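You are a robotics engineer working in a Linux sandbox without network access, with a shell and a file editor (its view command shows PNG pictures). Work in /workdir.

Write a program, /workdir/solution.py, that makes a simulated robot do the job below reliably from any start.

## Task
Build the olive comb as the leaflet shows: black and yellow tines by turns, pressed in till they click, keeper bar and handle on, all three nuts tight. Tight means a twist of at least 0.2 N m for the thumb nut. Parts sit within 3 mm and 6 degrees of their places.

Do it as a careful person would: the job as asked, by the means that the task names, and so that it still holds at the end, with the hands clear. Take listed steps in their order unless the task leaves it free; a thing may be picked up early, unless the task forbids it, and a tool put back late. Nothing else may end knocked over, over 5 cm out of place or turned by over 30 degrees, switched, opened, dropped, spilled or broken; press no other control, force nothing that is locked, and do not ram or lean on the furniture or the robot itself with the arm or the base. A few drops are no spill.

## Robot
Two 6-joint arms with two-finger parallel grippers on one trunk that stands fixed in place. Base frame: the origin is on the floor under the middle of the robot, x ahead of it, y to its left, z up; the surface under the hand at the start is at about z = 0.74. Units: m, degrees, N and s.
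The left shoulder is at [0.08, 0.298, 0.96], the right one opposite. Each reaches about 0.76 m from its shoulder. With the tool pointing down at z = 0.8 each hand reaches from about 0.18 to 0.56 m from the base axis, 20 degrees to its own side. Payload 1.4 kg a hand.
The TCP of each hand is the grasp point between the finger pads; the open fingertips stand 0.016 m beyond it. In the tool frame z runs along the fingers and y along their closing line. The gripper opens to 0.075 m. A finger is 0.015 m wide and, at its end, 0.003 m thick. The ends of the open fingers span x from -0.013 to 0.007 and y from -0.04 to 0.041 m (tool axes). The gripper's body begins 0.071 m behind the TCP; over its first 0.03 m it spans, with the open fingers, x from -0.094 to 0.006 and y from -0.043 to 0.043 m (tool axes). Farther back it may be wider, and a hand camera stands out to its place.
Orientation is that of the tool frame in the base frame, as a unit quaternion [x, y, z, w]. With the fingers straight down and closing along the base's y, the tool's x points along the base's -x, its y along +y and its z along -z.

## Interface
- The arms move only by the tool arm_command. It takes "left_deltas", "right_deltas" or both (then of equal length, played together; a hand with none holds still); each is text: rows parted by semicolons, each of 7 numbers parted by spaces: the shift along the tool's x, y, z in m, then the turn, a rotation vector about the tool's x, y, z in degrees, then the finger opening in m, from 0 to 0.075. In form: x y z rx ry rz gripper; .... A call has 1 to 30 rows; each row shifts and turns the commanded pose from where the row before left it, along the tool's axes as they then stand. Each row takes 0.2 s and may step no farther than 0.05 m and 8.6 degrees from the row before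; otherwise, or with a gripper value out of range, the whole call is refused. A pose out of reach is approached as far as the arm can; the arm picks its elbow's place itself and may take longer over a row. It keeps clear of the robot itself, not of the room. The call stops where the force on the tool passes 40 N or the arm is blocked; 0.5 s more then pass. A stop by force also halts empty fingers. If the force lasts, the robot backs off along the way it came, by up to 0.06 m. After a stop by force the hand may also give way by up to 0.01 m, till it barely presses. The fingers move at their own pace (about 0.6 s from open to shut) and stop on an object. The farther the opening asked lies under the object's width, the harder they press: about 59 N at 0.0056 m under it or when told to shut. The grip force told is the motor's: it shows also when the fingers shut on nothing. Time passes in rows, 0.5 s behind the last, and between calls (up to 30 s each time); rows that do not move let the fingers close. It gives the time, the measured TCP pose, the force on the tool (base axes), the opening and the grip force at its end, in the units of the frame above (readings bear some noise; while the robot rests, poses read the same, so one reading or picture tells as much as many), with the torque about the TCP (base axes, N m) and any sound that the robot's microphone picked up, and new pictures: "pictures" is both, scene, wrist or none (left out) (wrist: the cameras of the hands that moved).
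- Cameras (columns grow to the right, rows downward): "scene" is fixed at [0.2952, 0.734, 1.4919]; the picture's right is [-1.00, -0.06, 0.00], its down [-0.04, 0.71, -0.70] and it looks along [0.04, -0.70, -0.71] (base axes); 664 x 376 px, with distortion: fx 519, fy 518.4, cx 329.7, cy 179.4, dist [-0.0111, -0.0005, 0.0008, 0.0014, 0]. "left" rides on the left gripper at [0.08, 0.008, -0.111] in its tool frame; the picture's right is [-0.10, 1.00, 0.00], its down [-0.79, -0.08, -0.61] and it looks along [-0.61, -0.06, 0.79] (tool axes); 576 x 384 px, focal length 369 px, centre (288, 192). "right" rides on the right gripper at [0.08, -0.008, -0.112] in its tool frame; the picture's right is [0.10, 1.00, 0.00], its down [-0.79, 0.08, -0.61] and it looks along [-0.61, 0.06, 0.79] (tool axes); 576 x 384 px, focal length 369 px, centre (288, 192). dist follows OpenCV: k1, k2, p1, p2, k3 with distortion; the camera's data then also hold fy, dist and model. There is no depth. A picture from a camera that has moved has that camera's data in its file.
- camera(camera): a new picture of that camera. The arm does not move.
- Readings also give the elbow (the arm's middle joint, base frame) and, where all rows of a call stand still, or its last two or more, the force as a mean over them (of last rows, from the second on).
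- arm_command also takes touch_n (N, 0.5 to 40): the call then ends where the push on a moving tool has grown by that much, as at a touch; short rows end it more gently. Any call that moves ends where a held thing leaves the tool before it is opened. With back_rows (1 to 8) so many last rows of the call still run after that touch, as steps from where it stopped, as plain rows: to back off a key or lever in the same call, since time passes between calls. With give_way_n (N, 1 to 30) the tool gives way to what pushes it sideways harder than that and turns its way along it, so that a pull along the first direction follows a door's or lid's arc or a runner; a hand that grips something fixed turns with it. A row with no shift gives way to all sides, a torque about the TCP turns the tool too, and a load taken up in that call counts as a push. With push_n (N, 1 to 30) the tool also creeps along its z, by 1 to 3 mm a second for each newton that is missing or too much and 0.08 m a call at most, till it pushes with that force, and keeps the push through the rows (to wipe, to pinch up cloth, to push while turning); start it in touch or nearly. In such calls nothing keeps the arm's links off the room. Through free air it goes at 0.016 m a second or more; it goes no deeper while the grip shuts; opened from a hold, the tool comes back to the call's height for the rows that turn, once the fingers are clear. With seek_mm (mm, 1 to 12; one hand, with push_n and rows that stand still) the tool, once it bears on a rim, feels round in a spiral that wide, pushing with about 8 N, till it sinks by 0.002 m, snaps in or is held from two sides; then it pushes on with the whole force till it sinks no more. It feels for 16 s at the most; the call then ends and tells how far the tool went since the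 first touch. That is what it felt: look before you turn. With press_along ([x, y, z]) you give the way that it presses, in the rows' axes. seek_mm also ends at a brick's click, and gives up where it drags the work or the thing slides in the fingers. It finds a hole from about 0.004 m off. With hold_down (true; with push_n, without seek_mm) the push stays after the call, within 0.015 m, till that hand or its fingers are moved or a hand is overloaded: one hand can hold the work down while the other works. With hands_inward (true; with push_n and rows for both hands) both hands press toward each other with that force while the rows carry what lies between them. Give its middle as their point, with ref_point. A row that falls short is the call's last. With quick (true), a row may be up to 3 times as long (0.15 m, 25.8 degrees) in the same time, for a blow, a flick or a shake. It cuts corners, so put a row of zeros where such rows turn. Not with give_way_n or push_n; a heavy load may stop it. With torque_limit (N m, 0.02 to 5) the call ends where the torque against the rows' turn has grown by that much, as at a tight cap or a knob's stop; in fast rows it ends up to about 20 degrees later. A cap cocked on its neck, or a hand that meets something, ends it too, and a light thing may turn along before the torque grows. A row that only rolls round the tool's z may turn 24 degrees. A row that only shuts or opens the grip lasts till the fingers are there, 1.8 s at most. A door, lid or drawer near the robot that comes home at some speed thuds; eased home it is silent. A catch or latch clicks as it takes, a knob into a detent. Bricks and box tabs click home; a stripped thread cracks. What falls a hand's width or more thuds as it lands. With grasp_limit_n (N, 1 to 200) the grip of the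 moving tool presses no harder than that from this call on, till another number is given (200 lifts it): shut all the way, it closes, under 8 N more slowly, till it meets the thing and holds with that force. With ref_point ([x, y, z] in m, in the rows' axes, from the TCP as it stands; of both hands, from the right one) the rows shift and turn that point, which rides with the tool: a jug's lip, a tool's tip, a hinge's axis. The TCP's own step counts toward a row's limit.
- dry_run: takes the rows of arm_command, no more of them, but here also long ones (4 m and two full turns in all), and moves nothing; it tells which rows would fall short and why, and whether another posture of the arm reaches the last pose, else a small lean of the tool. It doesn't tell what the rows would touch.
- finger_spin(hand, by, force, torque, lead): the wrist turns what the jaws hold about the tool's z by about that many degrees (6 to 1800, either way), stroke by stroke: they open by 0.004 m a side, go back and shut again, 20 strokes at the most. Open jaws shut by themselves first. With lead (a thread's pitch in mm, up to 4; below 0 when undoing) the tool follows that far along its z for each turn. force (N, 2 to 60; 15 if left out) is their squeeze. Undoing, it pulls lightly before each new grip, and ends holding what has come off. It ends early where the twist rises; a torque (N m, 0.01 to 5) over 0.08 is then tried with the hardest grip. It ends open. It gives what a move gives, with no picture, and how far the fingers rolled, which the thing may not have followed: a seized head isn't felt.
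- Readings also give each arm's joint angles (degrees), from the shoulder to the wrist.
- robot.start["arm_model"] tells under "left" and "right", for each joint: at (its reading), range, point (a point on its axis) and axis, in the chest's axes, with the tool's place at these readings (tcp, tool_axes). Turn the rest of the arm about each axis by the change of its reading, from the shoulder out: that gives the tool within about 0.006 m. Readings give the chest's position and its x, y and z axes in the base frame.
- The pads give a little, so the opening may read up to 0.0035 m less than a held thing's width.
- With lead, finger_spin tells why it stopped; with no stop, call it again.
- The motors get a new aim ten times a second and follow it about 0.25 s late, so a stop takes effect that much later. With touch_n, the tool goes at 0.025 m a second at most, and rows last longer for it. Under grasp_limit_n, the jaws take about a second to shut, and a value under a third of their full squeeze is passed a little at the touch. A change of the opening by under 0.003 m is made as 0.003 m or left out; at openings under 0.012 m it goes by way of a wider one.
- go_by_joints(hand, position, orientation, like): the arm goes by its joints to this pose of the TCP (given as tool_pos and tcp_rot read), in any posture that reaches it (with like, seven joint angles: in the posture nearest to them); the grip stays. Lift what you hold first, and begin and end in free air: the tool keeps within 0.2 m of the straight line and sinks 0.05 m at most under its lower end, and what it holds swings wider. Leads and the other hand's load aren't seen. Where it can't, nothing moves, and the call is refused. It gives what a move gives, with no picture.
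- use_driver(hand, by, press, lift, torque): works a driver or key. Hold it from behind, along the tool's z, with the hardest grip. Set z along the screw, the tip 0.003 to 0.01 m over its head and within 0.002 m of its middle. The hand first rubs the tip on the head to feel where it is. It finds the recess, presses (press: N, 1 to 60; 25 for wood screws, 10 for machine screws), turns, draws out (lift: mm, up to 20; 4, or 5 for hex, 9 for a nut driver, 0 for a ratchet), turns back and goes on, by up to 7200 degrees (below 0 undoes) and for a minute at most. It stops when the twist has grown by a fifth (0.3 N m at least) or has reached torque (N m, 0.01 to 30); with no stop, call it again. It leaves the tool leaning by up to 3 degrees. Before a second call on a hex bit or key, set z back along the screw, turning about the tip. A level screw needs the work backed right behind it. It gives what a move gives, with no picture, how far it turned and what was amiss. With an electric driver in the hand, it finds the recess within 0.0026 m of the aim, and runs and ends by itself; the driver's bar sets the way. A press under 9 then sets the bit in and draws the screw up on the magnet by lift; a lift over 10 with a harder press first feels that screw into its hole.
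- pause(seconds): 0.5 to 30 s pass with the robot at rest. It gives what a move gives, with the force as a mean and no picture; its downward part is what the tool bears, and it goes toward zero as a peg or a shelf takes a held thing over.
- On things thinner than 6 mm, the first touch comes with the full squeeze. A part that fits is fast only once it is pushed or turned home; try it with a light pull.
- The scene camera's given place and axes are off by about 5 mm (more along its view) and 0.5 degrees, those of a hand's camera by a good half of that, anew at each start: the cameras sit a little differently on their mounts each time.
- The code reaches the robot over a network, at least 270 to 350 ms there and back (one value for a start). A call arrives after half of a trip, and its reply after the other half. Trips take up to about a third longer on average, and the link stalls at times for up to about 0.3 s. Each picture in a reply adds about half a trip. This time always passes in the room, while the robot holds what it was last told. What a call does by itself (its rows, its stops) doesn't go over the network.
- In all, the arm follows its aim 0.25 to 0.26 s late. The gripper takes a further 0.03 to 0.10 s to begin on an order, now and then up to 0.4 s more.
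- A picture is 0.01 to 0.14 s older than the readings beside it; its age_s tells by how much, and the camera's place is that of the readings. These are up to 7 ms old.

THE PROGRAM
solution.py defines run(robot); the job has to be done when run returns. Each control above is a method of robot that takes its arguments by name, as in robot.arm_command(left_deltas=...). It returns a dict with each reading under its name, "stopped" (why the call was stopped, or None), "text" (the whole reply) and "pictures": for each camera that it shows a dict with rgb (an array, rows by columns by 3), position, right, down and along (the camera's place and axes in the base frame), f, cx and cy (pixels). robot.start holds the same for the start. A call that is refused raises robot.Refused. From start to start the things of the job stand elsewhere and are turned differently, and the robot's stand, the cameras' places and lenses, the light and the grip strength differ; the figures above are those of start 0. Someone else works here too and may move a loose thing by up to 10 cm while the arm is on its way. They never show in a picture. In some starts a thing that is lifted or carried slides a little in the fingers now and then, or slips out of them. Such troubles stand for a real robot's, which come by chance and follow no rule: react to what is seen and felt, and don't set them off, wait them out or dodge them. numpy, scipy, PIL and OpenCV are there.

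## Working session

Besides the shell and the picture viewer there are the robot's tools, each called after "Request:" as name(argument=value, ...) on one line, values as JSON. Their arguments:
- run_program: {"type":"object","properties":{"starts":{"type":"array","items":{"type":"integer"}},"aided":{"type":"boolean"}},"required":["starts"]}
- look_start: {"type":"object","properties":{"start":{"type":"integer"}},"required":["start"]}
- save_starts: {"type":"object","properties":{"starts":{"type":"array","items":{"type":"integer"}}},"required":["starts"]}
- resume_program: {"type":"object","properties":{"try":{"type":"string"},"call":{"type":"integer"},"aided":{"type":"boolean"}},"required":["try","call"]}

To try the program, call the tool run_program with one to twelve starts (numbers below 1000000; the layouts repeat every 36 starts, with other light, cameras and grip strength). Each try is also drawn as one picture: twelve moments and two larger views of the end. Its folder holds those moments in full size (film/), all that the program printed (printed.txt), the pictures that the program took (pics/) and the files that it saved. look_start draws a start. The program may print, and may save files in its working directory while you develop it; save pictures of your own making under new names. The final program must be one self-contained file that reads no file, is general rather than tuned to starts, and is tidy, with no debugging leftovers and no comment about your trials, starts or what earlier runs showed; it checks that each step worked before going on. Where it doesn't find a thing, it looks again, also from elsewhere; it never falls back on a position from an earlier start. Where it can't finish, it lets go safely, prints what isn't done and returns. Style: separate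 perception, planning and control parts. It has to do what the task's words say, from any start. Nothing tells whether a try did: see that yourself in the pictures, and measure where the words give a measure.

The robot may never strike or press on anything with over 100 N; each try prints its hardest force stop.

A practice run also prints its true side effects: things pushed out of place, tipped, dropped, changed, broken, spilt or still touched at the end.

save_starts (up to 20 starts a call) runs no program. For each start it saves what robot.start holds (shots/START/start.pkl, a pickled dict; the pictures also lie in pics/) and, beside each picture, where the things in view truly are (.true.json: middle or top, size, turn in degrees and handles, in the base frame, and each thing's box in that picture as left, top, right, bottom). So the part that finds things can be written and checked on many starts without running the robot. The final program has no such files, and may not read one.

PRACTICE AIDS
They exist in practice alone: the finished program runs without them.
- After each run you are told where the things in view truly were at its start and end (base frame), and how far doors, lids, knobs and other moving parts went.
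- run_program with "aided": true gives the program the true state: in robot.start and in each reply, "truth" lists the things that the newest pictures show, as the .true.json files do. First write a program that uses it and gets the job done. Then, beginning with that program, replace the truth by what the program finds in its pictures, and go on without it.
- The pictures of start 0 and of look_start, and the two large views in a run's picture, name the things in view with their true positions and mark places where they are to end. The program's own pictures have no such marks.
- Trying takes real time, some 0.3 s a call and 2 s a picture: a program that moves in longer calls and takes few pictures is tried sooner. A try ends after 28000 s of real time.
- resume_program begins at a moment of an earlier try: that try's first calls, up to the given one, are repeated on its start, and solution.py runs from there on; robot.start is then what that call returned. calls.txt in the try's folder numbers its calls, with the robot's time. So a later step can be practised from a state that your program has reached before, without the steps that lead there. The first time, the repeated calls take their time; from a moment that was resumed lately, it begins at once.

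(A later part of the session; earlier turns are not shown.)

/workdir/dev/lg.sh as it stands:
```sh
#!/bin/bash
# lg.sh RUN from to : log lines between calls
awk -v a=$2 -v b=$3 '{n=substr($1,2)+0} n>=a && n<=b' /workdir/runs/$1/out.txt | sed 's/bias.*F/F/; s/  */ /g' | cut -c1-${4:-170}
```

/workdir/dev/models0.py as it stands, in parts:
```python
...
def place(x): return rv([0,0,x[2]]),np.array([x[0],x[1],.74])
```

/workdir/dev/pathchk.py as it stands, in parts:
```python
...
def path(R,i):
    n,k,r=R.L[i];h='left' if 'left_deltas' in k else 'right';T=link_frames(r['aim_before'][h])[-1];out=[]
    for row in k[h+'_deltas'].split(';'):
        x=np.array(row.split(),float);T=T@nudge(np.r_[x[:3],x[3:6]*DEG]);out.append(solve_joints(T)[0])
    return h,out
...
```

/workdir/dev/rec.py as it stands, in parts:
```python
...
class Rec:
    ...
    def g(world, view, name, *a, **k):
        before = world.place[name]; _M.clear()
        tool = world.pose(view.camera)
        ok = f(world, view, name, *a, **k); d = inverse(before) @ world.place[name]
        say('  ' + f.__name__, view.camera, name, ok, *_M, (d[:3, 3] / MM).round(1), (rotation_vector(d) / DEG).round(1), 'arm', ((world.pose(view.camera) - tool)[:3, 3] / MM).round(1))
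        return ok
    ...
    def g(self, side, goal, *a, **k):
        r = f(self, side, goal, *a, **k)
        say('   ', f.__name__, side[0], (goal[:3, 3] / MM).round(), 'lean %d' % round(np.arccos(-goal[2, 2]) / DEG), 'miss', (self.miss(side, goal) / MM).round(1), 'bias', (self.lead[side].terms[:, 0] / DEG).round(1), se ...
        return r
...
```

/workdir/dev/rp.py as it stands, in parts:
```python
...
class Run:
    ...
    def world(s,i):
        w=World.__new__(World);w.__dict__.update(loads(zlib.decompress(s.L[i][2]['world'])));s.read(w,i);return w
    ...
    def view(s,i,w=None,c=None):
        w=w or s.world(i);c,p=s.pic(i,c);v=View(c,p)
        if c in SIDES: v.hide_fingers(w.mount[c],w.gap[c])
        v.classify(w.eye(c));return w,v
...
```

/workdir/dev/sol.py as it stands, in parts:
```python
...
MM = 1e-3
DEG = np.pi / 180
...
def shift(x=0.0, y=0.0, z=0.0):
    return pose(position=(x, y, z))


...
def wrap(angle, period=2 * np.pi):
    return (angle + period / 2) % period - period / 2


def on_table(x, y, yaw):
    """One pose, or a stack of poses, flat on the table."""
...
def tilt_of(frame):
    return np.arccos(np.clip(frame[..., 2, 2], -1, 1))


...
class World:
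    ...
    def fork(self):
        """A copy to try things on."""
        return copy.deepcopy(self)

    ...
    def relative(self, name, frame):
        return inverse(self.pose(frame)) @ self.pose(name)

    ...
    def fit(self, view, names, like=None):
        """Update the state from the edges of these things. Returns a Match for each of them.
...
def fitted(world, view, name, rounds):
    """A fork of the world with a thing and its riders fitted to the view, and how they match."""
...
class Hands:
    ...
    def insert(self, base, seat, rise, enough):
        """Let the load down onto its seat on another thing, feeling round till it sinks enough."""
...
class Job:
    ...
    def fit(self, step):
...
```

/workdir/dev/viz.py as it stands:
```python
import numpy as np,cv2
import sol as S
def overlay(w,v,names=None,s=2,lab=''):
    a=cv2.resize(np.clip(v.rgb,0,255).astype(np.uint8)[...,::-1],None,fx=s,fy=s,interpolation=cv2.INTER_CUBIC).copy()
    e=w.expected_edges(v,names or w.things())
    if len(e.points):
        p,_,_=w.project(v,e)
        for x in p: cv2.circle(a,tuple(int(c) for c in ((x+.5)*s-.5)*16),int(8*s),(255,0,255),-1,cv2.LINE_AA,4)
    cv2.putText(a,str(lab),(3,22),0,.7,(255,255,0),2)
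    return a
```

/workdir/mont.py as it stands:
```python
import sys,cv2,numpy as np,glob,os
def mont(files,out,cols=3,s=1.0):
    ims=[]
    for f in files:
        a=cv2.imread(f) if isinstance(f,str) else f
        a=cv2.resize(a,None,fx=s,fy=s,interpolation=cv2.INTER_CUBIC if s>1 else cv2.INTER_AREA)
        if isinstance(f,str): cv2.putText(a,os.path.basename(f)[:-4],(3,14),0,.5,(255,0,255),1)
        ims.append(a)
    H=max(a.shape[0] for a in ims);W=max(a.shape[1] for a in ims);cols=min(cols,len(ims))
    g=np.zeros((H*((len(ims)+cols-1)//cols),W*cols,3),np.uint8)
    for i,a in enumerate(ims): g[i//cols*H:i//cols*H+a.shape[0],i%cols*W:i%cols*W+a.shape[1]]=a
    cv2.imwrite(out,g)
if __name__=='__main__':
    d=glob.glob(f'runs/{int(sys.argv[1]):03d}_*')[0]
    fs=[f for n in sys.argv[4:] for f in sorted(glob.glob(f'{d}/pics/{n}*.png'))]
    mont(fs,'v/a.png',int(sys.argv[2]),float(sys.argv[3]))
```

```bash
cd /workdir && export OMP_NUM_THREADS=1 && grep -n "SNAP bar" runs/021_start59/out.txt; sh dev/lg.sh 021_start59 296 335 130 | head -64; grep "PLAN\|> take bar\|> take head" runs/021_start59/out.txt | cut -c1-150
```

```text
393:[305 728] SNAP bar
[296 707] > insert head (0.100 0.000 0) 0.0110 0.0065
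[297 713] travel l [404. -20. 922.] lean 6 miss [ 2.1 2.1 -1.5] F [-2.0, 2.2, -1.4] gap 8.8
[298 713] track left black tine 1 True 46/49 [ 0.1 -0. 0.1] [-0.1 0. -0. ] arm [0. 0. 0.]
[298 713] track left head True 126/139 [0.7 0. 0. ] [-0. 0. 0.] arm [ 0.3 -0.1 -0. ]
[299 717] travel l [417. -21. 837.] lean 6 miss [-1.4 -0.8 1.9] F [-1.2, -0.3, 0.7] gap 8.8
[300 717] track left black tine 1 True 41/49 48/51 [-0. -0. 0.] [-0. 0. -0.] arm [0. 0. 0.]
[300 717] track left head True 305/351 [-0. -0.2 -0. ] [ 0. 0. -0.1] arm [-0.1 -0.1 0.5]
[301 720] glide l [417. -21. 837.] lean 6 miss [-2. 0.6 -0.5] F [-0.8, 0.1, -0.1] gap 8.8
[302 721] glide l [417. -21. 837.] lean 6 miss [ 0.6 -0.1 0.2] F [2.1, -2.4, 0.1] gap 8.8
[303 723] glide l [417. -21. 820.] lean 6 miss [ 0.2 -0.6 2.5] F [3.8, -2.8, 2.0] gap 8.8
[303 723] > press left [ 0.42 -0.02 0.77] 22
[304 727] TEXT heard: snap
[304 727] > let_go head (0.100 0.000 0)
[305 728] SNAP bar
[305 728] > take bar (1 1 0)
[306 735] travel l [ 200. 500. 1000.] lean 0 miss [ 0.8 1.3 -2.3] F [2.0, 1.5, 1.0] gap 18.9
[307 740] travel r [ 475. -399. 828.] lean 0 miss [-0.1 -3. 1.8] F [-4.6, 1.7, 0.8] gap 19.0
[308 740] track right bar True 218/230 [ 0. -0.1 0. ] [ 0. -0. 0.] arm [ 0.1 0.2 -0.8]
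[309 744] travel r [ 475. -399. 758.] lean 0 miss [-1.3 2.2 -1.4] F [-5.9, 0.6, 1.0] gap 39.9
[310 744] track right bar True 275/290 [-0.2 0. -0. ] [0. 0. 0.] arm [ 0.9 -0.6 0.6]
[311 746] glide r [ 475. -399. 758.] lean 0 miss [0.9 0.5 0.2] F [1.6, -0.6, -0.4] gap 39.9
[312 748] > insert head (0.000 0.000 0) 0.0840 0.0090
[314 757] travel r [ 399. -129. 900.] lean 0 miss [-0.4 -1.7 -3.9] F [0.7, -0.1, -2.7] gap 23.8
[315 757] track right bar True 210/242 [ 0.9 -0.1 0.3] [-0. -0.1 -0.4] arm [0. 0. 0.]
[315 757] track right head True 328/397 326/398 [-0.6 -0.8 0. ] [0. 0. 0.1] arm [-0.1 0.3 -0.3]
[316 761] travel r [ 444. -119. 875.] lean 0 miss [-0.6 0.1 1.5] F [-0.2, -0.1, -0.6] gap 23.8
[317 761] track right bar True 201/242 201/239 [ 0. -0. -0.] [-0. -0. 0.] arm [0. 0. 0.]
[317 761] track right head True 150/168 [-0.2 -0.4 -0. ] [-0. 0. -0.1] arm [-0.5 0.6 0.2]
[318 764] glide r [ 444. -119. 875.] lean 0 miss [-0.1 -0.4 -0.3] F [-3.3, -1.1, -2.0] gap 23.8
[319 766] glide r [ 444. -119. 860.] lean 0 miss [ 0.3 -0.7 7.3] F [1.2, 2.4, 2.0] gap 23.8
[320 767] glide r [ 444. -119. 875.] lean 0 miss [ 0.8 -0.3 0.1] F [-1.7, -0.6, -2.6] gap 23.8
[321 767] track right bar True 191/243 208/243 [-0. -0. 0.1] [-0. 0.1 0. ] arm [0. 0. 0.]
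[321 767] track right head True 155/169 [-0.2 -0.3 -0. ] [ 0. 0. -0.1] arm [-0.1 0.2 0.2]
[322 771] glide r [ 444. -119. 860.] lean 0 miss [ 1.6 -0. 6.7] F [1.0, 3.5, 2.3] gap 23.8
[323 772] glide r [ 444. -119. 875.] lean 0 miss [ 0.8 -0.5 -0.2] F [-1.3, -0.1, -4.2] gap 23.8
[324 772] track right bar True 168/244 197/243 [-0.8 -0. 0.8] [-0. 2. 0.] arm [0. 0. 0.]
[324 772] track right head True 160/170 [ 0. 0.1 -0. ] [0. 0. 0.] arm [ 0. -0. 0.2]
[325 776] glide r [ 444. -119. 874.] lean 2 miss [-0.3 1.5 -1.3] F [2.3, 1.9, -1.7] gap 23.8
[326 777] glide r [ 444. -119. 874.] lean 2 miss [-0.7 -0.5 -1.2] F [2.0, 2.1, -2.5] gap 23.8
[327 778] glide r [ 444. -119. 874.] lean 2 miss [-0. 0.5 -0.8] F [2.0, 1.7, -2.4] gap 23.8
[328 780] glide r [ 444. -119. 859.] lean 2 miss [-0.6 -0.7 8. ] F [2.4, 2.5, 1.8] gap 23.8
[329 782] glide r [ 444. -119. 874.] lean 2 miss [-1.7 -1.3 -2.8] F [-1.8, -1.2, -2.9] gap 23.8
[330 782] track right bar True 154/249 189/252 [-0.9 -0. 0.9] [-0. 2.3 0. ] arm [0. 0. 0.]
[330 782] track right head True 156/164 [ 0.3 -0.1 -0. ] [0. 0. 0.] arm [ 0. -0.1 0.3]
[331 785] glide r [ 445. -118. 873.] lean 4 miss [0.7 1.5 2.7] F [2.2, 2.1, -2.6] gap 23.8
[332 787] glide r [ 445. -118. 873.] lean 4 miss [-0.3 -1.5 -0.9] F [-2.2, -1.4, -1.4] gap 23.8
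[333 788] glide r [ 445. -118. 873.] lean 4 miss [ 0.6 -0.4 1.2] F [-3.0, -0.9, -2.4] gap 23.8
[334 789] glide r [ 445. -118. 873.] lean 4 miss [0.4 0.5 1.7] F [-1.5, -0.9, -1.8] gap 23.8
[335 790] glide r [ 445. -118. 873.] lean 4 miss [0.8 0.1 0.6] F [-1.6, -1.8, -2.8] gap 23.8
[39 93]   PLAN (14 ((bar (0.517 -0.429 -40)) (nut 2 (0.442 -0.504 0)) (head (0.432 -0.109 100)))) cpu 16.68
[41 115] > take bar (1 2 0)
[69 184] > take head (1 62 0)
[305 728] > take bar (1 1 0)
[397 903]   PLAN (5 ((handle (0.542 -0.354 -120)) (head (0.492 -0.149 -59)))) cpu 11.89
[408 943]   PLAN (5 ((handle (0.567 -0.154 180)) (head (0.492 -0.209 -59)))) cpu 12.95
[424 999] > take head (1 17 0)
[435 1034] > take bar (1 1 0)
[529 1201]   PLAN (5 ((handle (0.517 -0.029 59)) (head (0.492 -0.169 -59)))) cpu 11.47
[545 1255] > take head (1 4 0)
[555 1278] > take bar (1 1 0)
[641 1444]   PLAN (5 ()) cpu 9.29
[641 1444] > take bar (1 4 0)
[718 1604]   PLAN (5 ()) cpu 10.97
[718 1604] > take bar (1 1 0)
[810 1773]   PLAN (5 ()) cpu 9.17
[810 1773] > take bar (1 1 0)
[900 1947]   PLAN (5 ()) cpu 9.31
[900 1947] > take bar (1 4 0)
[910 1977]   PLAN (5 ()) cpu 9.54
[910 1977] > take bar (1 4 0)
[916 2002]   PLAN (5 ()) cpu 10.71
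[916 2002] > take bar (1 4 0)
[1120 2520]   PLAN (3 ((head (0.492 -0.169 -59)))) cpu 8.77
[1122 2532] > take head (1 4 0)
[1349 3043]   PLAN (2 ((head (0.532 -0.269 -19)))) cpu 5.67
[1352 3059] > take head (1 4 0)
```

```bash
cd /workdir && export OMP_NUM_THREADS=1 && cat > /tmp/q.py <<'EOF'
import sys;sys.path.insert(0,'/workdir/dev')
from rp import *
R=Run(sys.argv[1])
k=0
for i in R.P:
    if not int(sys.argv[2])<=i<=int(sys.argv[3]): continue
    T=R.L[i][2]['truth'];g=lambda n:[t for t in T if t['name']==n]
    if g('comb head') and g('keeper bar') and .84<g('keeper bar')[0]['centre'][2]<.875:
        h,b=g('comb head')[0],g('keeper bar')[0];H=on_table(*h['centre'][:2],h['yaw']*DEG)@shift(y=.035)
        L=np.array([t['centre'] for t in g('long tine')]);c=L.mean(0) if len(L)==6 else H[:3,3]
        w=R.world(i);d=H[:3,:3].T@(np.array(b['centre'])-c)*1000
        r=w.relative('bar','head')
        print(i,'true',d.round(1),b['centre'][2],int(wrap(b['yaw']-h['yaw'],180)),b['tilt'],'model',(r[:3,3]*1000).round(1),round(tilt_of(r)/DEG,1),'tilts',[t['tilt'] for t in g('long tine')] if k%6==0 else '');k+=1
EOF
python /tmp/q.py 021_start59 305 560;  python /tmp/q.py 021_start59 916 960; python dev/rp.py 021_start59 3 0.9 315 317 321 324 330 344 >/dev/null 2>&1 || python dev/rp.py 021_start59 3 0.9 315 317 321 324 330 >/dev/null
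```

```text
317 true [60.7  1.8 62. ] 0.865 1 0 model [  0.2   0.6 118.5] 0.2 tilts [0, 0, 0, 0, 0, 0]
321 true [59.2  0.2 59. ] 0.862 0 1 model [ -0.5  -0.8 117.1] 0.2 tilts 
324 true [59.2  0.2 57. ] 0.86 1 3 model [ -0.9  -0.6 116.8] 0.6 tilts 
330 true [58.8  2.4 55. ] 0.858 1 2 model [ -0.8   2.  114.2] 0.2 tilts 
341 true [62.6  1.3 62. ] 0.865 1 0 model [  1.2   0.2 119.4] 0.2 tilts 
348 true [61.7  1.6 57. ] 0.86 1 2 model [ -0.2   0.5 117. ] 0.2 tilts 
352 true [59.9 -1.  57. ] 0.86 1 3 model [ -1.4  -1.9 118.7] 0.2 tilts [0, 0, 0, 0, 0, 0]
360 true [61.9  2.6 54. ] 0.857 0 2 model [  0.3   2.3 114.2] 0.3 tilts 
370 true [61.7  1.6 57. ] 0.86 0 0 model [  0.3   0.5 114.2] 0.1 tilts 
375 true [59.7 -2.  54. ] 0.857 0 4 model [  0.1  -2.1 115.6] 0.0 tilts 
381 true [61.9  2.6 56. ] 0.859 0 1 model [  1.    3.  115.3] 0.2 tilts 
388 true [59.2  0.2 58. ] 0.861 0 1 model [ -2.2   0.3 117.5] 0.1 tilts 
448 true [59.7 -1.3 60. ] 0.863 0 1 model [  0.5  -1.5 117.4] 0.5 tilts [0, 0, 0, 0, 0, 0]
453 true [59.4  0.1 56. ] 0.859 0 2 model [  0.2  -0.2 116.1] 0.1 tilts 
458 true [59.4  0.1 59. ] 0.862 0 1 model [ -0.6   0.6 118.6] 0.1 tilts 
462 true [59.9  1.  58. ] 0.861 0 4 model [  0.3   0.8 120.1] 0.2 tilts 
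472 true [61.6 -0.1 60. ] 0.863 0 1 model [  1.   -0.8 118.5] 0.7 tilts 
480 true [60.6 -1.8 55. ] 0.858 0 3 model [ -1.7  -2.7 114.2] 0.3 tilts 
486 true [58.3 -1.6 53. ] 0.856 0 4 model [  0.   -0.9 115.4] 0.3 tilts [0, 0, 0, 0, 0, 0]
494 true [58.5  0.6 59. ] 0.862 0 0 model [ -1.2   0.6 117.7] 0.1 tilts 
504 true [61.1  1.4 60. ] 0.863 0 0 model [  0.3   0.5 117.8] 0.2 tilts 
507 true [59.7  1.  53. ] 0.856 0 3 model [ -0.9   0.8 112.8] 0.0 tilts 
514 true [58.2 -1.5 59. ] 0.862 0 2 model [ -1.3  -1.2 119. ] 0.1 tilts 
519 true [64.  -1.5 60. ] 0.863 0 0 model [  2.8  -1.  117.7] 0.2 tilts 
928 true [ 1.1 -1.8 59. ] 0.862 0 1 model [  0.3  -1.6 116. ] 0.5 tilts [0, 0, 0, 0, 0, 0]
```

View /workdir/v/a.png

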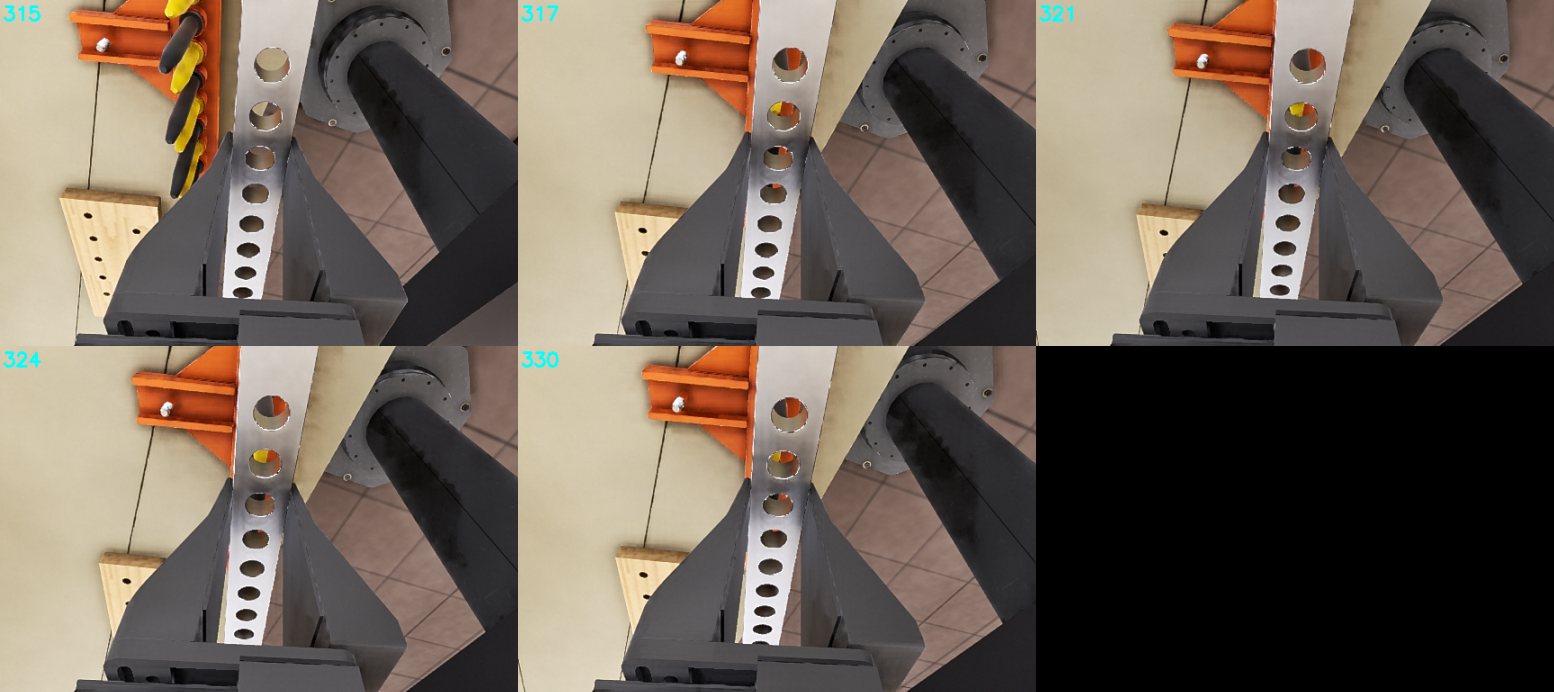

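```bash
cd /workdir && export OMP_NUM_THREADS=1 && grep " bar " runs/021_start59/out.txt | head -16 | cut -c1-170; cat dev/tt.py | head -20; python dev/tt.py 021_start59 bar 0 312 | cut -c1-200 | tail -12; sed -n '/^def fitted/,$p' src/c_perception.py
```

```text
[23 49] > find bar (v v v) right
[25 54]   recognise right bar True 311/311 311/311 252/309 [ 455.7 -257.7  740. ] [ 0.   0.  87.8] arm [ 0.4 -0.1 -0.5]
[39 93] > move bar (0.517 -0.429 -40)
[41 115]   track right bar True 66/66 [-0.6  0.5  0. ] [ 0. -0.  0.] arm [-1.2  1.6 -1.2]
[41 115] > take bar (1 2 0)
[43 122]   track right bar True 271/271 [0.1 0.3 0. ] [-0. -0. -0.] arm [ 0.2 -0.3 -0.1]
[45 126]   track right bar True 317/321 [0. 0. 0.] [-0. -0. -0.] arm [ 0.  -0.4 -0.1]
[52 143] > find_again bar right
[54 147]   recognise right bar True 141/143 157/162 154/163 [-59.6   1.6   0. ] [ 0.  -0.   0.2] arm [ 0.1  0.1 -0.4]
[56 150]   track right bar True 163/163 [-0.2 -0.5  0. ] [ 0.   0.  -0.1] arm [ 0.2  0.3 -0.1]
[69 184]   track right bar None 0/0 0/0 [0. 0. 0.] [-0.  0. -0.] arm [0. 0. 0.]
[305 728] > take bar (1 1 0)
[308 740]   track right bar True 218/230 [ 0.  -0.1  0. ] [ 0. -0.  0.] arm [ 0.1  0.2 -0.8]
[310 744]   track right bar True 275/290 [-0.2  0.  -0. ] [0. 0. 0.] arm [ 0.9 -0.6  0.6]
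[315 757]   track right bar True 210/242 [ 0.9 -0.1  0.3] [-0.  -0.1 -0.4] arm [0. 0. 0.]
[317 761]   track right bar True 201/242 201/239 [ 0. -0. -0.] [-0. -0.  0.] arm [0. 0. 0.]
from rp import *
# tt.py RUN name from to : true track of a thing
R=Run(sys.argv[1]);last=None
for i in R.P:
    if int(sys.argv[3])<=i<=int(sys.argv[4]):
        T=[(t['name'][-6:],[round(c*1e3) for c in t['centre']],round(t['yaw']),t['tilt']) for t in R.L[i][2]['truth'] if any(n in t['name'] for n in sys.argv[2].split(','))]
        seen=last or {}
        new=[t for t in T if seen.get(t[0])!=t]
        if new: print(i,*new)
        last={**seen,**{t[0]:t for t in T}}
0 ('er bar', [461, -255, 746], -92, 0)
54 ('er bar', [519, -425, 746], 140, 0)
def fitted(world, view, name, rounds):
    """A fork of the world with a thing and its riders fitted to the view, and how they match."""
    trial = None
    for _ in range(rounds):
        like, trial = trial, world.fork()
        match = sum(trial.fit(view, trial.family(name), like).values(), Match())
    return trial, match


def is_sound(name, match):
    return match.share > 0.6 and match.shown >= (10 if name in (*NUTS, *TINES) else 30)


def displacement(name, before, after):
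    """How far a thing's corners have moved between two poses, at most."""
    return length(apply(after - before, SHAPES[name].corners)).max()


def track(world, view, name):
    """Bring a thing's pose up to date, also if it was nudged or has slid in the fingers.

    Tells whether it shows about where it should, or None if the view leaves that open.
    """
    trial, match = fitted(world, view, name, 2)
    if match.share < 0.85:
        loose, parent = world.fork(), world.parent[name]
        if parent in SIDES:
            loose.loosen_about(name, world.pose(parent), SLID)
        else:
            loose.jostle(name, NUDGED)
        other, better = fitted(loose, view, name, 3)
        if better.share > match.share + 0.12 and better.shown > match.shown + 8:
            trial, match = other, better
    if is_sound(name, match):
        world.adopt(trial)
        return True
    return False if match.expected >= 20 and match.share < 0.3 else None


def height_over_seat(world, view, name, seat):
    """How far above its seat on the head a part shows, or None if it does not show there."""
    loose = world.fork()
    loose.put(name, seat, SEATED + spread(0, 4, 0 if name in NUTS else 1, 0), "head")
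    trial, match = fitted(loose, view, name, 3)
    heights = apply(trial.place[name] - seat, SHAPES[name].corners)[:, 2]
    return heights.max() if is_sound(name, match) else None


def candidates(world, views, name, area):
    """Likely poses of a thing on the table, the best first, but for those of the other nuts."""
    taken = [world.pose(nut)[:2, 3] for nut in NUTS
             if name in NUTS and nut != name and nut in world.place]
    found = [item for view in views
             for item in likely_poses(world, view, name, area, 3 + len(taken))]
    return [place for score, place in sorted(found, key=lambda item: -item[0])
            if score > (0.7 if name in NUTS else 0.5)
            and all(length(place[:2, 3] - spot) > 22 * MM for spot in taken)]


def recognise(world, view, name, near, unmoved=False):
    """Search the view for a thing that lies on the table somewhere near a pose.

    If it is known to be unmoved, the place where it shows tells what the arm is off by.
    """
    fits = []
    for place in candidates(world, [view], name, [(x - 0.14, x + 0.14) for x in near[:2, 3]]):
        trial = world.fork()
        trial.put(name, place)
        trial.jostle(name, JUST_FOUND)
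        trial, match = fitted(trial, view, name, 3)
        if is_sound(name, match):
            fits.append((match.shown / (match.expected + 10) - displacement(name, near, place) / 2,
                         trial))
    if not fits:
        return False
    best = max(fits, key=lambda item: item[0])[1]
    if unmoved:
        world.fit(view, world.family(name), best)
    else:
        world.adopt(best)
    return True


def find_leaflet(world, views):
    """Note the leaflet, which faces the robot from behind the head, to keep clear of it."""
    world.put("leaflet", np.eye(4))
    area = ((world.pose("head")[0, 3], 1.1), WORK_AREA[1])
    found = [(score, place) for view in views
             for score, place in likely_poses(world, view, "leaflet", area, 5)
             if score > 0.4 and place[0, 1] > 0.7]
    world.forget("leaflet")
    if found:
        world.put("leaflet", max(found, key=lambda item: item[0])[1])
    return bool(found)


def find_table(world, views):
    """Note how far the table reaches for sure: under all things, and beside them if it shows."""
    under = np.vstack([apply(world.pose(name), SHAPES[name].corners) for name in world.things()])
    world.table = (under[:, :2].min(0), under[:, :2].max(0))
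    for corner, outward in zip(world.table, (-1, 1)):
        strip = np.array(grid(world.table[0][0] + np.arange(0.02, 0.25, 0.01),
                              corner[1] + outward * np.arange(0.1, 0.15, 0.01), [TABLE_Z]))
        bare = np.concatenate([view.shows_table(strip) for view in views])
        if len(bare) > 30 and bare.mean() > 0.75:
            corner[1] += outward * 0.11
```

```bash
cd /workdir && export OMP_NUM_THREADS=1 && sed -n '1,/^def fitted/p' src/c_perception.py | sed -n '1,215p'
```

```text
# =============================================================================================
# Perception: pictures
# =============================================================================================

def ramp(values, low, high):
    return np.clip((values - low) / (high - low), 0, 1)


def sample(image, pixels):
    """The image at a two-dimensional array of pixel places."""
    pixels = pixels.astype(np.float32)
    return cv2.remap(image, pixels[..., 0], pixels[..., 1], cv2.INTER_LINEAR,
                     borderMode=cv2.BORDER_REPLICATE)


class View:
    """One picture, with a map for each look, and masks of what the camera's own hand hides and of
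    what hand and load cover."""

    def __init__(self, camera, picture):
        self.camera = camera
        self.focal = np.array([picture["f"], picture.get("fy", picture["f"])])
        self.centre = np.array([picture["cx"], picture["cy"]]) - 0.5
        rgb = np.asarray(picture["rgb"], np.float32)
        if picture.get("dist") is not None:
            lens = np.c_[np.diag([*self.focal, 1])[:, :2], [*self.centre, 1]]
            rgb = cv2.undistort(rgb, lens, np.asarray(picture["dist"], float))
        self.rgb = cv2.GaussianBlur(rgb, (0, 0), 0.6)
        self.hidden, self.covered = np.zeros((2, *rgb.shape[:2]), np.uint8)
        self.eye = self.colour = self.maps = None

    def pixels(self, points):
        """Where points, given in the camera's frame, show."""
        return points[..., :2] / np.maximum(points[..., 2:], 1e-3) * self.focal + self.centre

    def lookup(self, image, pixels, outside=0):
        """The image at the nearest pixels, and `outside` near and beyond its rim."""
        size = np.array(image.shape[1::-1])
        inside = ((pixels > 2) & (pixels < size - 3)).all(-1)
        index = np.clip(pixels + 0.5, 0, size - 1).astype(int)
        return np.where(inside, image[index[..., 1], index[..., 0]], outside)

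    def shows(self, pixels):
        return self.lookup(self.hidden, pixels, 1) == 0

    def paint(self, mask, polygon):
        cv2.fillPoly(mask, [self.pixels(polygon).clip(-5000, 5000).round().astype(np.int32)], 1)

    def hide_fingers(self, mount, gap):
        finger = np.vstack([[0.006, 0.033, -0.075], FINGER_OUTLINE, [-0.075, 0.002, -0.065]])
        slides = np.array(rectangle(0.007, -0.2, -0.05, 0.05, -0.062))
        for polygon in (*((finger + [0, gap / 2, 0]) * [1, s, 1] for s in (1, -1)), slides):
            self.paint(self.hidden, apply(inverse(mount), polygon))
        self.hidden = cv2.dilate(self.hidden, np.ones((7, 7), np.uint8))
        self.covered |= self.hidden

    def cover(self, shape, in_camera):
        for solid in shape.solids:
            corners = apply(in_camera, solid.corners)
            rim = cv2.convexHull(self.pixels(corners).astype(np.float32), returnPoints=False)
            self.paint(self.covered, corners[rim.ravel()])

    def classify(self, eye):
        """Balance the colours on the table's top, and work out the map of each look."""
        self.eye = eye
        spots = np.array(grid(np.arange(0.3, 0.75, 0.01), np.arange(-0.55, 0.45, 0.01), [TABLE_Z]))
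        pixels = self.pixels(apply(inverse(eye), spots))
        pixels = pixels[self.shows(pixels)].astype(int)
        seen = self.rgb[pixels[:, 1], pixels[:, 0]]
        if len(seen) < 100:
            seen = self.rgb[::6, ::6].reshape(-1, 3)
        pale = (seen.max(1) > 85) & (seen.max(1) < 248) & (seen.min(1) > 0.5 * seen.max(1))
        self.colour = self.rgb / np.maximum(np.median(seen[pale] if pale.any() else seen, 0), 1)
        red, green, blue = cv2.split(self.colour)
        total, top = red + green + blue + 0.15, self.colour.max(2)
        redness, yellowness = (red - green) / total, (green - blue) / total
        greenness = (green - np.maximum(red, 0.7 * red + 0.3 * blue)) / np.minimum(total, 1.8)
        self.maps = {
            ORANGE: ramp(redness, 0.08, 0.28),
            GREEN: ramp(greenness, 0.03, 0.14),
            YELLOW: ramp(yellowness, 0.14, 0.3) * ramp(redness, 0.2, 0.12),
            BLACK: ramp(top, 0.75, 0.3),
            METAL: ramp(-yellowness, 0.01, 0.04) * ramp(top, 0.6, 0.85),
            WOOD: ramp(redness + yellowness, 0.02, 0.12) * ramp(redness, 0.22, 0.14),
            REDDISH: ramp(redness, 0.03, 0.11),
            BRIGHT: ramp(blue, 0, 2),
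            DARK: ramp(top, 1.5, 0),
            CREASE: total / 3,
        }

    def shows_table(self, spots):
        """For those of these spots that are in view, whether they have the table's colour."""
        pixels = self.pixels(apply(inverse(self.eye), spots))
        colours = sample(self.colour, pixels[None])[0][self.shows(pixels)]
        return colours.min(1) > np.maximum(0.6, 0.86 * colours.max(1))

    def find_edges(self, pixels, normals, looks, reach):
        """How far along its normal each expected edge shows, and whether it does at all."""
        steps = np.arange(-reach.max() - 2, reach.max() + 2.01, 0.5)
        lines = pixels[:, None] + normals[:, None] * steps[:, None]
        profile = np.zeros(lines.shape[:2])
        for look in np.unique(looks):
            profile[looks == look] = sample(self.maps[look], lines[looks == look])
        fall = -7 * gaussian_filter1d(profile, 2, axis=1, order=1, mode="nearest")
        fall[looks == CREASE] = abs(fall[looks == CREASE])
        fall *= ((fall >= np.roll(fall, 1, 1)) & (fall > np.roll(fall, -1, 1))
                 & (abs(steps) <= reach[:, None]) & self.shows(lines))
        best = (fall / (1 + (steps / reach[:, None])**2)).argmax(1)
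        found = fall[np.arange(len(best)), best] > 0.15

        fine = np.arange(-2.5, 2.51, 0.25)
        places = steps[best][:, None] + fine
        colours = sample(self.colour, pixels[:, None] + normals[:, None] * places[..., None])
        contrast = colours[:, -3:].mean(1) - colours[:, :3].mean(1)
        slope = np.clip(np.diff((colours * contrast[:, None]).sum(2), axis=1), 0, None)**2 + 1e-12
        return (slope * (places[:, 1:] - 0.125)).sum(1) / slope.sum(1), found

    def colour_score(self, probes, poses):
        """How well the colours agree with a thing's probes, for each of its possible poses."""
        in_camera = (inverse(self.eye) @ poses).astype(np.float32)
        score = np.zeros(len(poses))
        for points, look, weight in probes:
            pixels = self.pixels(apply(in_camera, points.astype(np.float32)))
            doubt = 0.3 if weight > 0 else 0.1
            image = np.where(self.covered, doubt, self.maps[look])
            score += weight * self.lookup(image, pixels, doubt).mean(1)
        return score / sum(weight for _, _, weight in probes if weight > 0)


def fit_mount(side, shots):
    """The camera's pose on its hand, from the outline of the fingers in (view, gap) pairs."""
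    counts = [14, 8, 3, 5, 14]
    piece = np.repeat(np.arange(len(counts)), counts)
    share = np.concatenate([(np.arange(n) + 1.5) / (n + 2) for n in counts])[:, None]
    greys = [view.rgb.mean(2) for view, _ in shots]

    def outline(error, view, gap):
        to_camera = inverse(CAMERA_MOUNT[side] @ nudge(error))
        pixels, normals = [], []
        for s in (1, -1):
            corners = view.pixels(apply(to_camera, (FINGER_OUTLINE + [0, gap / 2, 0]) * [1, s, 1]))
            along = np.diff(corners, axis=0)[piece]
            pixels.append(corners[piece] + share * along)
            normals.append(s * unit(along[:, ::-1] * [-1, 1]))
        return np.vstack(pixels), np.vstack(normals)

    def contrast(error):
        total = 0.0
        for (view, gap), grey in zip(shots, greys):
            pixels, normals = outline(error, view, gap)
            inside, outside = sample(grey, np.array([pixels - 3 * normals, pixels + 3 * normals]))
            total += np.clip(outside - inside, -50, 50).sum()
        return total

    across = np.arange(-7, 7.1, 1.0)
    error = max((np.r_[np.array(offset) * MM, 0, 0, 0]
                 for offset in grid(across, across, range(-9, 10, 3))), key=contrast)
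    prior = np.diag(1 / np.array([4 * MM] * 3 + [0.25 * DEG] * 3)**2)
    for reach in (6, 5, 4, 3, 3, 3):
        steps = np.arange(-reach, reach + 0.01, 0.25)
        stiffness, pull = prior.copy(), -prior @ error
        for (view, gap), grey in zip(shots, greys):
            pixels, normals = outline(error, view, gap)
            rise = np.diff(sample(grey, pixels[:, None] + normals[:, None] * steps[:, None]))
            crest = np.clip(rise - rise.max(1, keepdims=True) / 2, 0, None) + 1e-9
            miss = crest @ (steps[1:] - 0.125) / crest.sum(1)
            weight = (rise.max(1) > 3) / (1 + (4 * miss / reach)**2)**2
            slopes = np.array([((outline(error + step, view, gap)[0] - pixels) * normals).sum(1)
                               for step in np.eye(6) * 1e-5]) / 1e-5
            stiffness += (slopes * weight) @ slopes.T
            pull += (slopes * weight) @ miss
        error = error + np.linalg.solve(stiffness, pull)
    return CAMERA_MOUNT[side] @ nudge(error)


# =============================================================================================
# Perception: what is where
# =============================================================================================

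def spread(across, up, tilt, yaw):
    """Standard deviations of a pose, given in millimetres and degrees."""
    return np.array([across * MM, across * MM, up * MM, tilt * DEG, tilt * DEG, yaw * DEG])


# What an arm's readings may be off by: its base, its joints' zeros, its sag, its tool, a rest that
# holds only near the present posture, and the play in its first joint.
BASE, ZEROS, SAG, TOOL, LOCAL, PLAY = (slice(a, b) for a, b
                                       in itertools.pairwise((0, 6, 12, 14, 20, 26, 27)))
ARM_SPREAD = np.r_[spread(12, 6, 1, 0.3), np.array([0.5, 1, 1, 3.5, 2.5, 3, 0.1, 0.1]) * DEG,
                   spread(1.5, 1.5, 0.3, 0.3), spread(0.7, 0.7, 0.15, 0.15), 0.09 * DEG]
BACKLASH = 0.08 * DEG


@dataclass
class Edges:
    """Expected edge points, each in the frame of the thing that owns it."""
    owners: np.ndarray
    points: np.ndarray
    outward: np.ndarray
    looks: np.ndarray
    slack: np.ndarray           # pixels by which the true edge may differ from its drawing


@dataclass
class Match:
    """How many of a thing's edge points were in view, and how many of them showed."""
    expected: int = 0
    shown: int = 0

    def __add__(self, other):
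        return Match(self.expected + other.expected, self.shown + other.shown)

    @property
    def share(self):
        return self.shown / max(self.expected, 1)
```

```bash
cd /workdir && export OMP_NUM_THREADS=1 && python dev/rp.py 021_start59 3 0.8 54 56 308 > /dev/null
```

```text
(no output)
```

View /workdir/v/a.png

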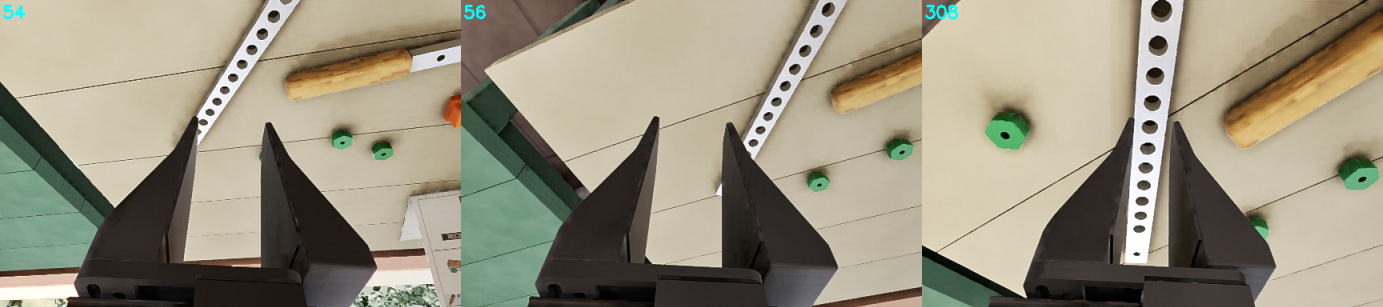

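```bash
cd /workdir && sed -n '216,/^def fitted/p' src/c_perception.py
```

```text
class World:
    """A Kalman filter over the poses of the things and the errors of arms and cameras.

    A thing's pose counts from its parent: a hand, another thing, or None for the room.
    """

    def __init__(self, scene_picture):
        axes = [scene_picture[key] for key in ("right", "down", "along")]
        self.scene_as_told = from_axes(axes, scene_picture["position"])
        self.mount = dict(CAMERA_MOUNT)
        self.joints, self.gap, self.block = {}, {}, {}
        self.table = None       # two corners of what is known to be table
        self.mishaps = []       # tool poses that did not work out
        size = 0
        for name in (*SIDES, "scene", *SHAPES):
            self.block[name] = size + np.arange(len(ARM_SPREAD) if name in SIDES else 6)
            size += len(self.block[name])
        self.covariance = np.zeros((size, size))
        self.start_over()

    def start_over(self):
        self.parent, self.place = {}, {}
        self.errors = {side: np.zeros(len(ARM_SPREAD)) for side in SIDES}
        self.covariance *= 0
        for side in SIDES:
            self.loosen(side, ARM_SPREAD)
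        self.put("scene", self.scene_as_told, spread(5, 10, 0.5, 0.5))

    def fork(self):
        """A copy to try things on."""
        return copy.deepcopy(self)

    def adopt(self, other):
        self.__dict__.update(other.fork().__dict__)

    # ---- things

    def things(self):
        return [name for name in SHAPES if name in self.place]

    def loose_parts(self):
        """The parts that lie about, and have still to go onto the head."""
        return [name for name in self.things()
                if self.parent[name] is None and name not in ("head", "rack", "leaflet")]

    def family(self, name):
        """The thing, or hand, and all that rides on it."""
        riders = [other for other in self.things() if self.parent[other] == name]
        return [name] + [member for rider in riders for member in self.family(rider)]

    def put(self, name, place, deviations=np.zeros(6), parent=None):
        self.parent[name], self.place[name] = parent, place
        self.covariance[self.block[name]] = self.covariance[:, self.block[name]] = 0
        self.loosen(name, deviations)

    def loosen(self, name, deviations):
        block = self.block[name]
        self.covariance[block, block] += deviations**2

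    def loosen_about(self, name, frame, deviations):
        """Allow for shifts along, and turns about, the axes of a frame in the room."""
        slopes = np.linalg.solve(frame_twists(self.pose(name)), frame_twists(frame)) * deviations
        self.covariance[np.ix_(self.block[name], self.block[name])] += slopes @ slopes.T

    def jostle(self, name, deviations):
        """Allow for shifts and turns of a thing on the table."""
        self.loosen_about(name, shift(*self.pose(name)[:3, 3]),
                          deviations * [1, 1, 1, 1, 1, name not in NUTS])

    def clasp(self, name, side, hold, deviations):
        """Let a thing ride in a hand, whose pads centre it and square it to their faces."""
        off = self.relative(name, side) @ hold
        in_hand = shift(off[0, 3], 0, off[2, 3]) @ turn(y=rotation_vector(off)[1]) @ inverse(hold)
        self.put(name, in_hand, parent=side)
        self.loosen_about(name, self.pose(side), deviations)

    def held(self, side):
        """The thing in a hand, or None."""
        return next((name for name in self.things() if self.parent[name] == side), None)

    def forget(self, name):
        for member in self.family(name):
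            self.place.pop(member, None)
            self.parent.pop(member, None)

    def pose(self, name):
        """The pose of a thing, or of a hand's tool, in the room."""
        if name is None:
            return np.eye(4)
        if name in SIDES:
            return self.arm_frames(name, self.joints[name])[-1]
        return self.pose(self.parent[name]) @ self.place[name]

    def relative(self, name, frame):
        return inverse(self.pose(frame)) @ self.pose(name)

    def shape(self, name):
        return hand_shape(round(self.gap[name] / MM)) if name in SIDES else SHAPES[name]

    def eye(self, camera):
        return self.pose(camera) @ self.mount.get(camera, np.eye(4))

    # ---- arms

    def read_arm(self, side, joints, gap):
        """Take an arm's new reading; the farther it has moved, the less its local errors hold."""
        moved = joints - self.joints.get(side, joints)
        self.joints[side], self.gap[side] = joints, gap
        self.fade(side, LOCAL, 0.98 * np.exp(-length(moved) / 0.6), 0)
        self.fade(side, PLAY, np.exp(-abs(moved[0]) / (3 * BACKLASH)),
                  -BACKLASH * np.sign(moved[0]))

    def fade(self, side, part, keep, towards):
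        block = self.block[side][part]
        self.errors[side][part] = keep * self.errors[side][part] + (1 - keep) * towards
        self.covariance[block] *= keep
        self.covariance[:, block] *= keep
        self.covariance[block, block] += (1 - keep**2) * ARM_SPREAD[part]**2

    def joint_errors(self, side, joints):
        out = np.zeros_like(joints) + self.errors[side][ZEROS]
        out[..., :1] += self.errors[side][PLAY]
        out[..., 1:3] += self.errors[side][SAG] * sag_loads(joints)
        return out

    def arm_frames(self, side, joints):
        """Where the links and the tool truly are when the joints read like this."""
        errors = self.errors[side]
        frames = link_frames(joints + self.joint_errors(side, joints))
        frames[-1] = frames[-1] @ nudge(errors[TOOL] + errors[LOCAL])
        return ARM_BASE[side] @ nudge(errors[BASE]) @ frames

    def joints_for(self, side, tools):
        """The readings at which the tool truly has these poses, and the reach left over."""
        errors = self.errors[side]
        joints, spare = solve_joints(inverse(ARM_BASE[side] @ nudge(errors[BASE])) @ tools
                                     @ inverse(nudge(errors[TOOL] + errors[LOCAL])))
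        return joints - self.joint_errors(side, joints - errors[ZEROS]), spare

    # ---- filtering

    def twists(self, name):
        """How a thing or hand moves in the room with each entry of the state (6 x n)."""
        if name is None:
            return np.zeros((6, len(self.covariance)))
        if name not in SIDES:
            out = self.twists(self.parent[name])
            out[:, self.block[name]] = frame_twists(self.pose(name))
            return out
        frames = self.arm_frames(name, self.joints[name])
        hinges, tool = joint_twists(frames), frame_twists(frames[-1])
        out = self.twists(None)
        out[:, self.block[name]] = np.hstack([
            frame_twists(ARM_BASE[name] @ shift(*self.errors[name][:3])), hinges,
            hinges[:, 1:3] * sag_loads(self.joints[name]), tool, tool, hinges[:, :1]])
        return out

    def correct(self, change):
        for side in SIDES:
            self.errors[side] = self.errors[side] + change[self.block[side]]
        for name in self.place:
            self.place[name] = self.place[name] @ nudge(change[self.block[name]])

    def expected_edges(self, view, names):
        """The edge points of these things that nothing hides from the view."""
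        eye = self.eye(view.camera)
        spacing = (2.5 if view.camera == "scene" else 4) / view.focal[0]
        parts = []
        for name in names:
            frame, shape = self.pose(name), SHAPES[name]
            points, outward, edges = shape.outline((inverse(frame) @ eye)[:3, 3], spacing)
            parts.append((np.full(len(points), name), points, outward, shape.looks[edges],
                          shape.is_loop[edges], apply(frame, points), outward @ frame[:3, :3].T))
        columns = [np.concatenate(column) for column in zip(*parts)]
        keep = view.shows(view.pixels(apply(inverse(eye), columns[5])))
        owners, points, outward, looks, is_loop, spots, ways = (c[keep] for c in columns)
        keep = np.ones(len(spots), bool)
        distance = length(spots - eye[:3, 3])
        bodies = [(name, inverse(self.pose(name))) for name in (*self.things(), *SIDES)
                  if name != view.camera]
        for pixels in (0.3, 2.5):
            aside = pixels * distance / view.focal[0]
            beside = spots + ways * aside[:, None]
            for name, to_body in bodies:
                share, look = self.shape(name).cast((to_body @ eye)[:3, 3], apply(to_body, beside))
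                allowed = np.where(is_loop & (owners == name), 5 * MM + 2 * aside, MM + aside)
                keep &= (1 - share) * distance < allowed
                dark_on_dark = (looks == BLACK) & (name in SIDES)
                keep &= np.isinf(share) | ~((look == looks) | dark_on_dark)
        slack = np.where(looks == GREEN, NUT_LOBES, 0.15 * MM) * view.focal[0] / distance
        return Edges(owners[keep], points[keep], outward[keep], looks[keep], slack[keep])

    def project(self, view, edges):
        """The edges' pixels and normals, and how the state moves them along these normals."""
        eye = self.eye(view.camera)
        spots, ways = np.zeros_like(edges.points), np.zeros_like(edges.points)
        groups = [(str(name), edges.owners == name) for name in np.unique(edges.owners)]
        for name, own in groups:
            frame = self.pose(name)
            spots[own] = apply(frame, edges.points[own])
            ways[own] = edges.outward[own] @ frame[:3, :3].T
        seen = apply(inverse(eye), spots)
        normals = unit((ways @ eye[:3, :3])[:, :2])
        pulls = np.c_[normals, -(normals * seen[:, :2]).sum(1) / seen[:, 2]]
        pulls = (pulls * view.focal[0] / seen[:, 2:]) @ eye[:3, :3].T
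        wrenches = np.c_[pulls, np.cross(spots, pulls)]
        slopes, of_camera = np.zeros((len(spots), len(self.covariance))), self.twists(view.camera)
        for name, own in groups:
            slopes[own] = wrenches[own] @ (self.twists(name) - of_camera)
        return view.pixels(seen), normals, slopes

    def absorb(self, slopes, misses, weights, so_far):
        """One step of the iterated update. Returns the whole change and the covariance after it."""
        weighted = slopes.T * weights
        after = np.linalg.solve(np.eye(len(so_far)) + self.covariance @ (weighted @ slopes),
                                self.covariance)
        total = after @ (weighted @ (misses + slopes @ so_far))
        self.correct(total - so_far)
        return total, (after + after.T) / 2

    def fit(self, view, names, like=None):
        """Update the state from the edges of these things. Returns a Match for each of them.

        With `like`, another world, the search for the edges begins where that one has them.
        """
        matches = {name: Match() for name in names}
        change = np.zeros(len(self.covariance))
        edges = (like or self).expected_edges(view, names)
        if len(edges.points) < 8:
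            return matches
        if like:
            goal = like.project(view, edges)[0]
            for _ in range(3):
                pixels, normals, slopes = self.project(view, edges)
                change, _ = self.absorb(slopes, ((goal - pixels) * normals).sum(1),
                                        np.full(len(goal), 0.3 / len(goal)), change)
        pixels, normals, slopes = self.project(view, edges)
        doubt = np.sqrt(((slopes @ self.covariance) * slopes).sum(1).clip(0))
        widest = np.clip(3 * doubt, 3, 6 if view.camera == "scene" else 22)
        for stage, share in enumerate((1, 0.7, 0.4, 0.22, 0.1, 0)):
            if stage == 3:
                edges, old = self.expected_edges(view, names), edges
                if len(edges.points) < 8:
                    return matches
                of_thing = {name: widest[old.owners == name].max(initial=3) for name in names}
                widest = np.array([of_thing[name] for name in edges.owners])
                pixels, normals, slopes = self.project(view, edges)
            reach = 1.8 + 1.5 * edges.slack + (widest - 2) * share
            offsets, found = view.find_edges(pixels, normals, edges.looks, reach)
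            found &= (reach < 9) | ~np.isin(edges.looks, (CREASE, DARK))    # these come in rows
            goal = pixels + normals * offsets[:, None]
            for softness in (0.7, 0.4, 0.3):
                misses = ((goal - pixels) * normals).sum(1)
                weights = found / (1 + (misses / (softness * reach))**2)**2 / (0.6 * reach)**2
                change, after = self.absorb(slopes, misses, weights, change)
                pixels, normals, slopes = self.project(view, edges)
        self.covariance = after
        shown = found & (abs(((goal - pixels) * normals).sum(1)) < 1.4 + edges.slack)
        for name in names:
            own = edges.owners == name
            matches[name] = Match(int(own.sum()), int(shown[own].sum()))
        return matches


# =============================================================================================
# Perception: finding things
# =============================================================================================

WORK_AREA = ((0.15, 0.9), (-0.8, 0.65))
JUST_FOUND = spread(40, 0.1, 0.02, 15)
NUDGED = spread(8, 0, 0, 4)
TOUCHED = spread(1.5, 0, 0, 0.6)
SEATED = spread(0.3, 0.2, 0.3, 0)
GRIPPED = np.array([0.7 * MM, 0.2 * MM, 0.7 * MM, 0.3 * DEG, 0.8 * DEG, 0.3 * DEG])
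SLID = np.array([4 * MM, 0, 4 * MM, 0, 8 * DEG, 0])


def probes_of(world, name):
    """The colour probes of a thing and its riders, in the thing's frame."""
    return [(apply(world.relative(member, name), points), look, weight)
            for member in world.family(name) for points, look, weight in SHAPES[member].probes]


def likely_poses(world, view, name, area, count):
    """The poses on the table, within an area, at which the colours speak for the thing."""
    probes = probes_of(world, name)
    (points, look, _), lying = probes[0], LYING[name]
    step = 4 * MM if name in TINES else 8 * MM
    middle = apply(lying, points).mean(0)
    xs, ys = (np.arange(*span, step) for span in area)
    spots = np.array(grid(xs, ys, [TABLE_Z + middle[2]]))
    widened = cv2.dilate(np.maximum(view.maps[look], 0.45 * view.covered), np.ones((5, 5)))
    strength = view.lookup(widened, view.pixels(apply(inverse(view.eye), spots)))
    if "bar" in world.family(name)[1:]:     # the bar hides the head's middle
        strength = cv2.dilate(strength.reshape(len(xs), -1), np.ones((9, 9))).ravel()
    order = np.argsort(-strength)[:2500]
    spots = spots[order[strength[order] > 0.4]]
    if not len(spots):
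        return []
    yaw_step = (360 if name in NUTS else 6) * DEG
    about_middle = shift(-middle[0], -middle[1]) @ lying

    def score(places):
        return view.colour_score(probes, on_table(*places.T) @ about_middle)

    places = np.array([(x, y, yaw) for x, y, _ in spots for yaw in np.arange(0, 6.28, yaw_step)])
    scores = score(places)
    steps = np.array(grid(*[np.linspace(-1, 1, 5)] * 3)) * [step, step, yaw_step % (2 * np.pi)]
    found = []
    while len(found) < count and scores.max() > 0.25:
        best = places[scores.argmax()]
        scores[(length(places[:, :2] - best[:2]) < 25 * MM)
               & (abs(wrap(places[:, 2] - best[2])) < 30 * DEG)] = -1
        for scale in (1, 0.4):
            near = score(best + scale * steps)
            best = best + scale * steps[near >= near.max() - 0.01].mean(0)
        found.append((near.max(), on_table(*best) @ about_middle))
    return sorted(found, key=lambda item: -item[0])


def fitted(world, view, name, rounds):
```

```bash
cd /workdir && export OMP_NUM_THREADS=1 && cat > /tmp/q.py <<'EOF'
import sys,re;sys.path.insert(0,'/workdir/dev')
from rp import *
for d in sorted(glob.glob('/workdir/runs/021*')):
    R=Run(os.path.basename(d));out=[]
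    calls=[int(l[1:].split()[0]) for l in open(d+'/out.txt') if re.search(r'track \w+ bar True',l)][:9]
    for i in calls:
        w,v=R.view(i);t,m=fitted(w,v,'bar',2);sc={}
        for k in range(-5,6):
            o=t.fork();o.place['bar']=o.place['bar']@shift(k*20*MM);m=o.fit(v,['bar'])['bar'];sc[k]=m.shown-2*(m.expected-m.shown)
        b=max((k for k in sc if k),key=sc.get);out.append('%d:%+d(%d)'%(i,sc[b]-sc[0],b))
    print(d[-3:],*out)
EOF
python /tmp/q.py
```

```text
104 245:-47(1) 247:+10(1) 251:-3(-1) 253:+11(-1)
106
t37 232:-59(1) 234:+141(-5) 245:+44(-4) 248:+52(-5) 254:+89(-5) 263:+73(-4) 272:+66(-4) 280:+54(-4) 289:+51(-5)
t38 272:-64(1) 274:+4(1) 278:+6(-2) 281:+20(-1)
t44 43:-51(-1) 45:-2(-1) 52:+1(-1) 54:+6(-3) 67:-12(-3) 306:-55(-1) 308:+5(-1) 312:+6(1) 316:-3(1)
t45 51:-47(-1) 53:-31(-1) 62:+1(-3) 246:-41(1) 248:-49(1) 252:+62(-3) 256:-29(-1)
t50 52:-35(-1) 271:-53(1) 273:+5(1) 276:+5(-1) 278:+5(-1)
t51 83:-51(1) 252:-34(1) 254:-49(1) 260:-55(-1) 263:+3(-5)
t54 82:+83(-1) 84:+98(-1) 92:-39(-1) 109:-33(-1) 117:-37(-1) 125:-36(-1) 133:-36(-1) 147:+2(-3)
t59 41:-46(2) 43:-54(-1) 45:-8(1) 56:+8(3) 308:+52(3) 310:+13(3) 315:+23(3) 317:+24(3) 321:+34(-2)
t60 53:-35(1) 274:-46(1) 276:+3(1) 280:+10(4) 283:+14(1)
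t77
```

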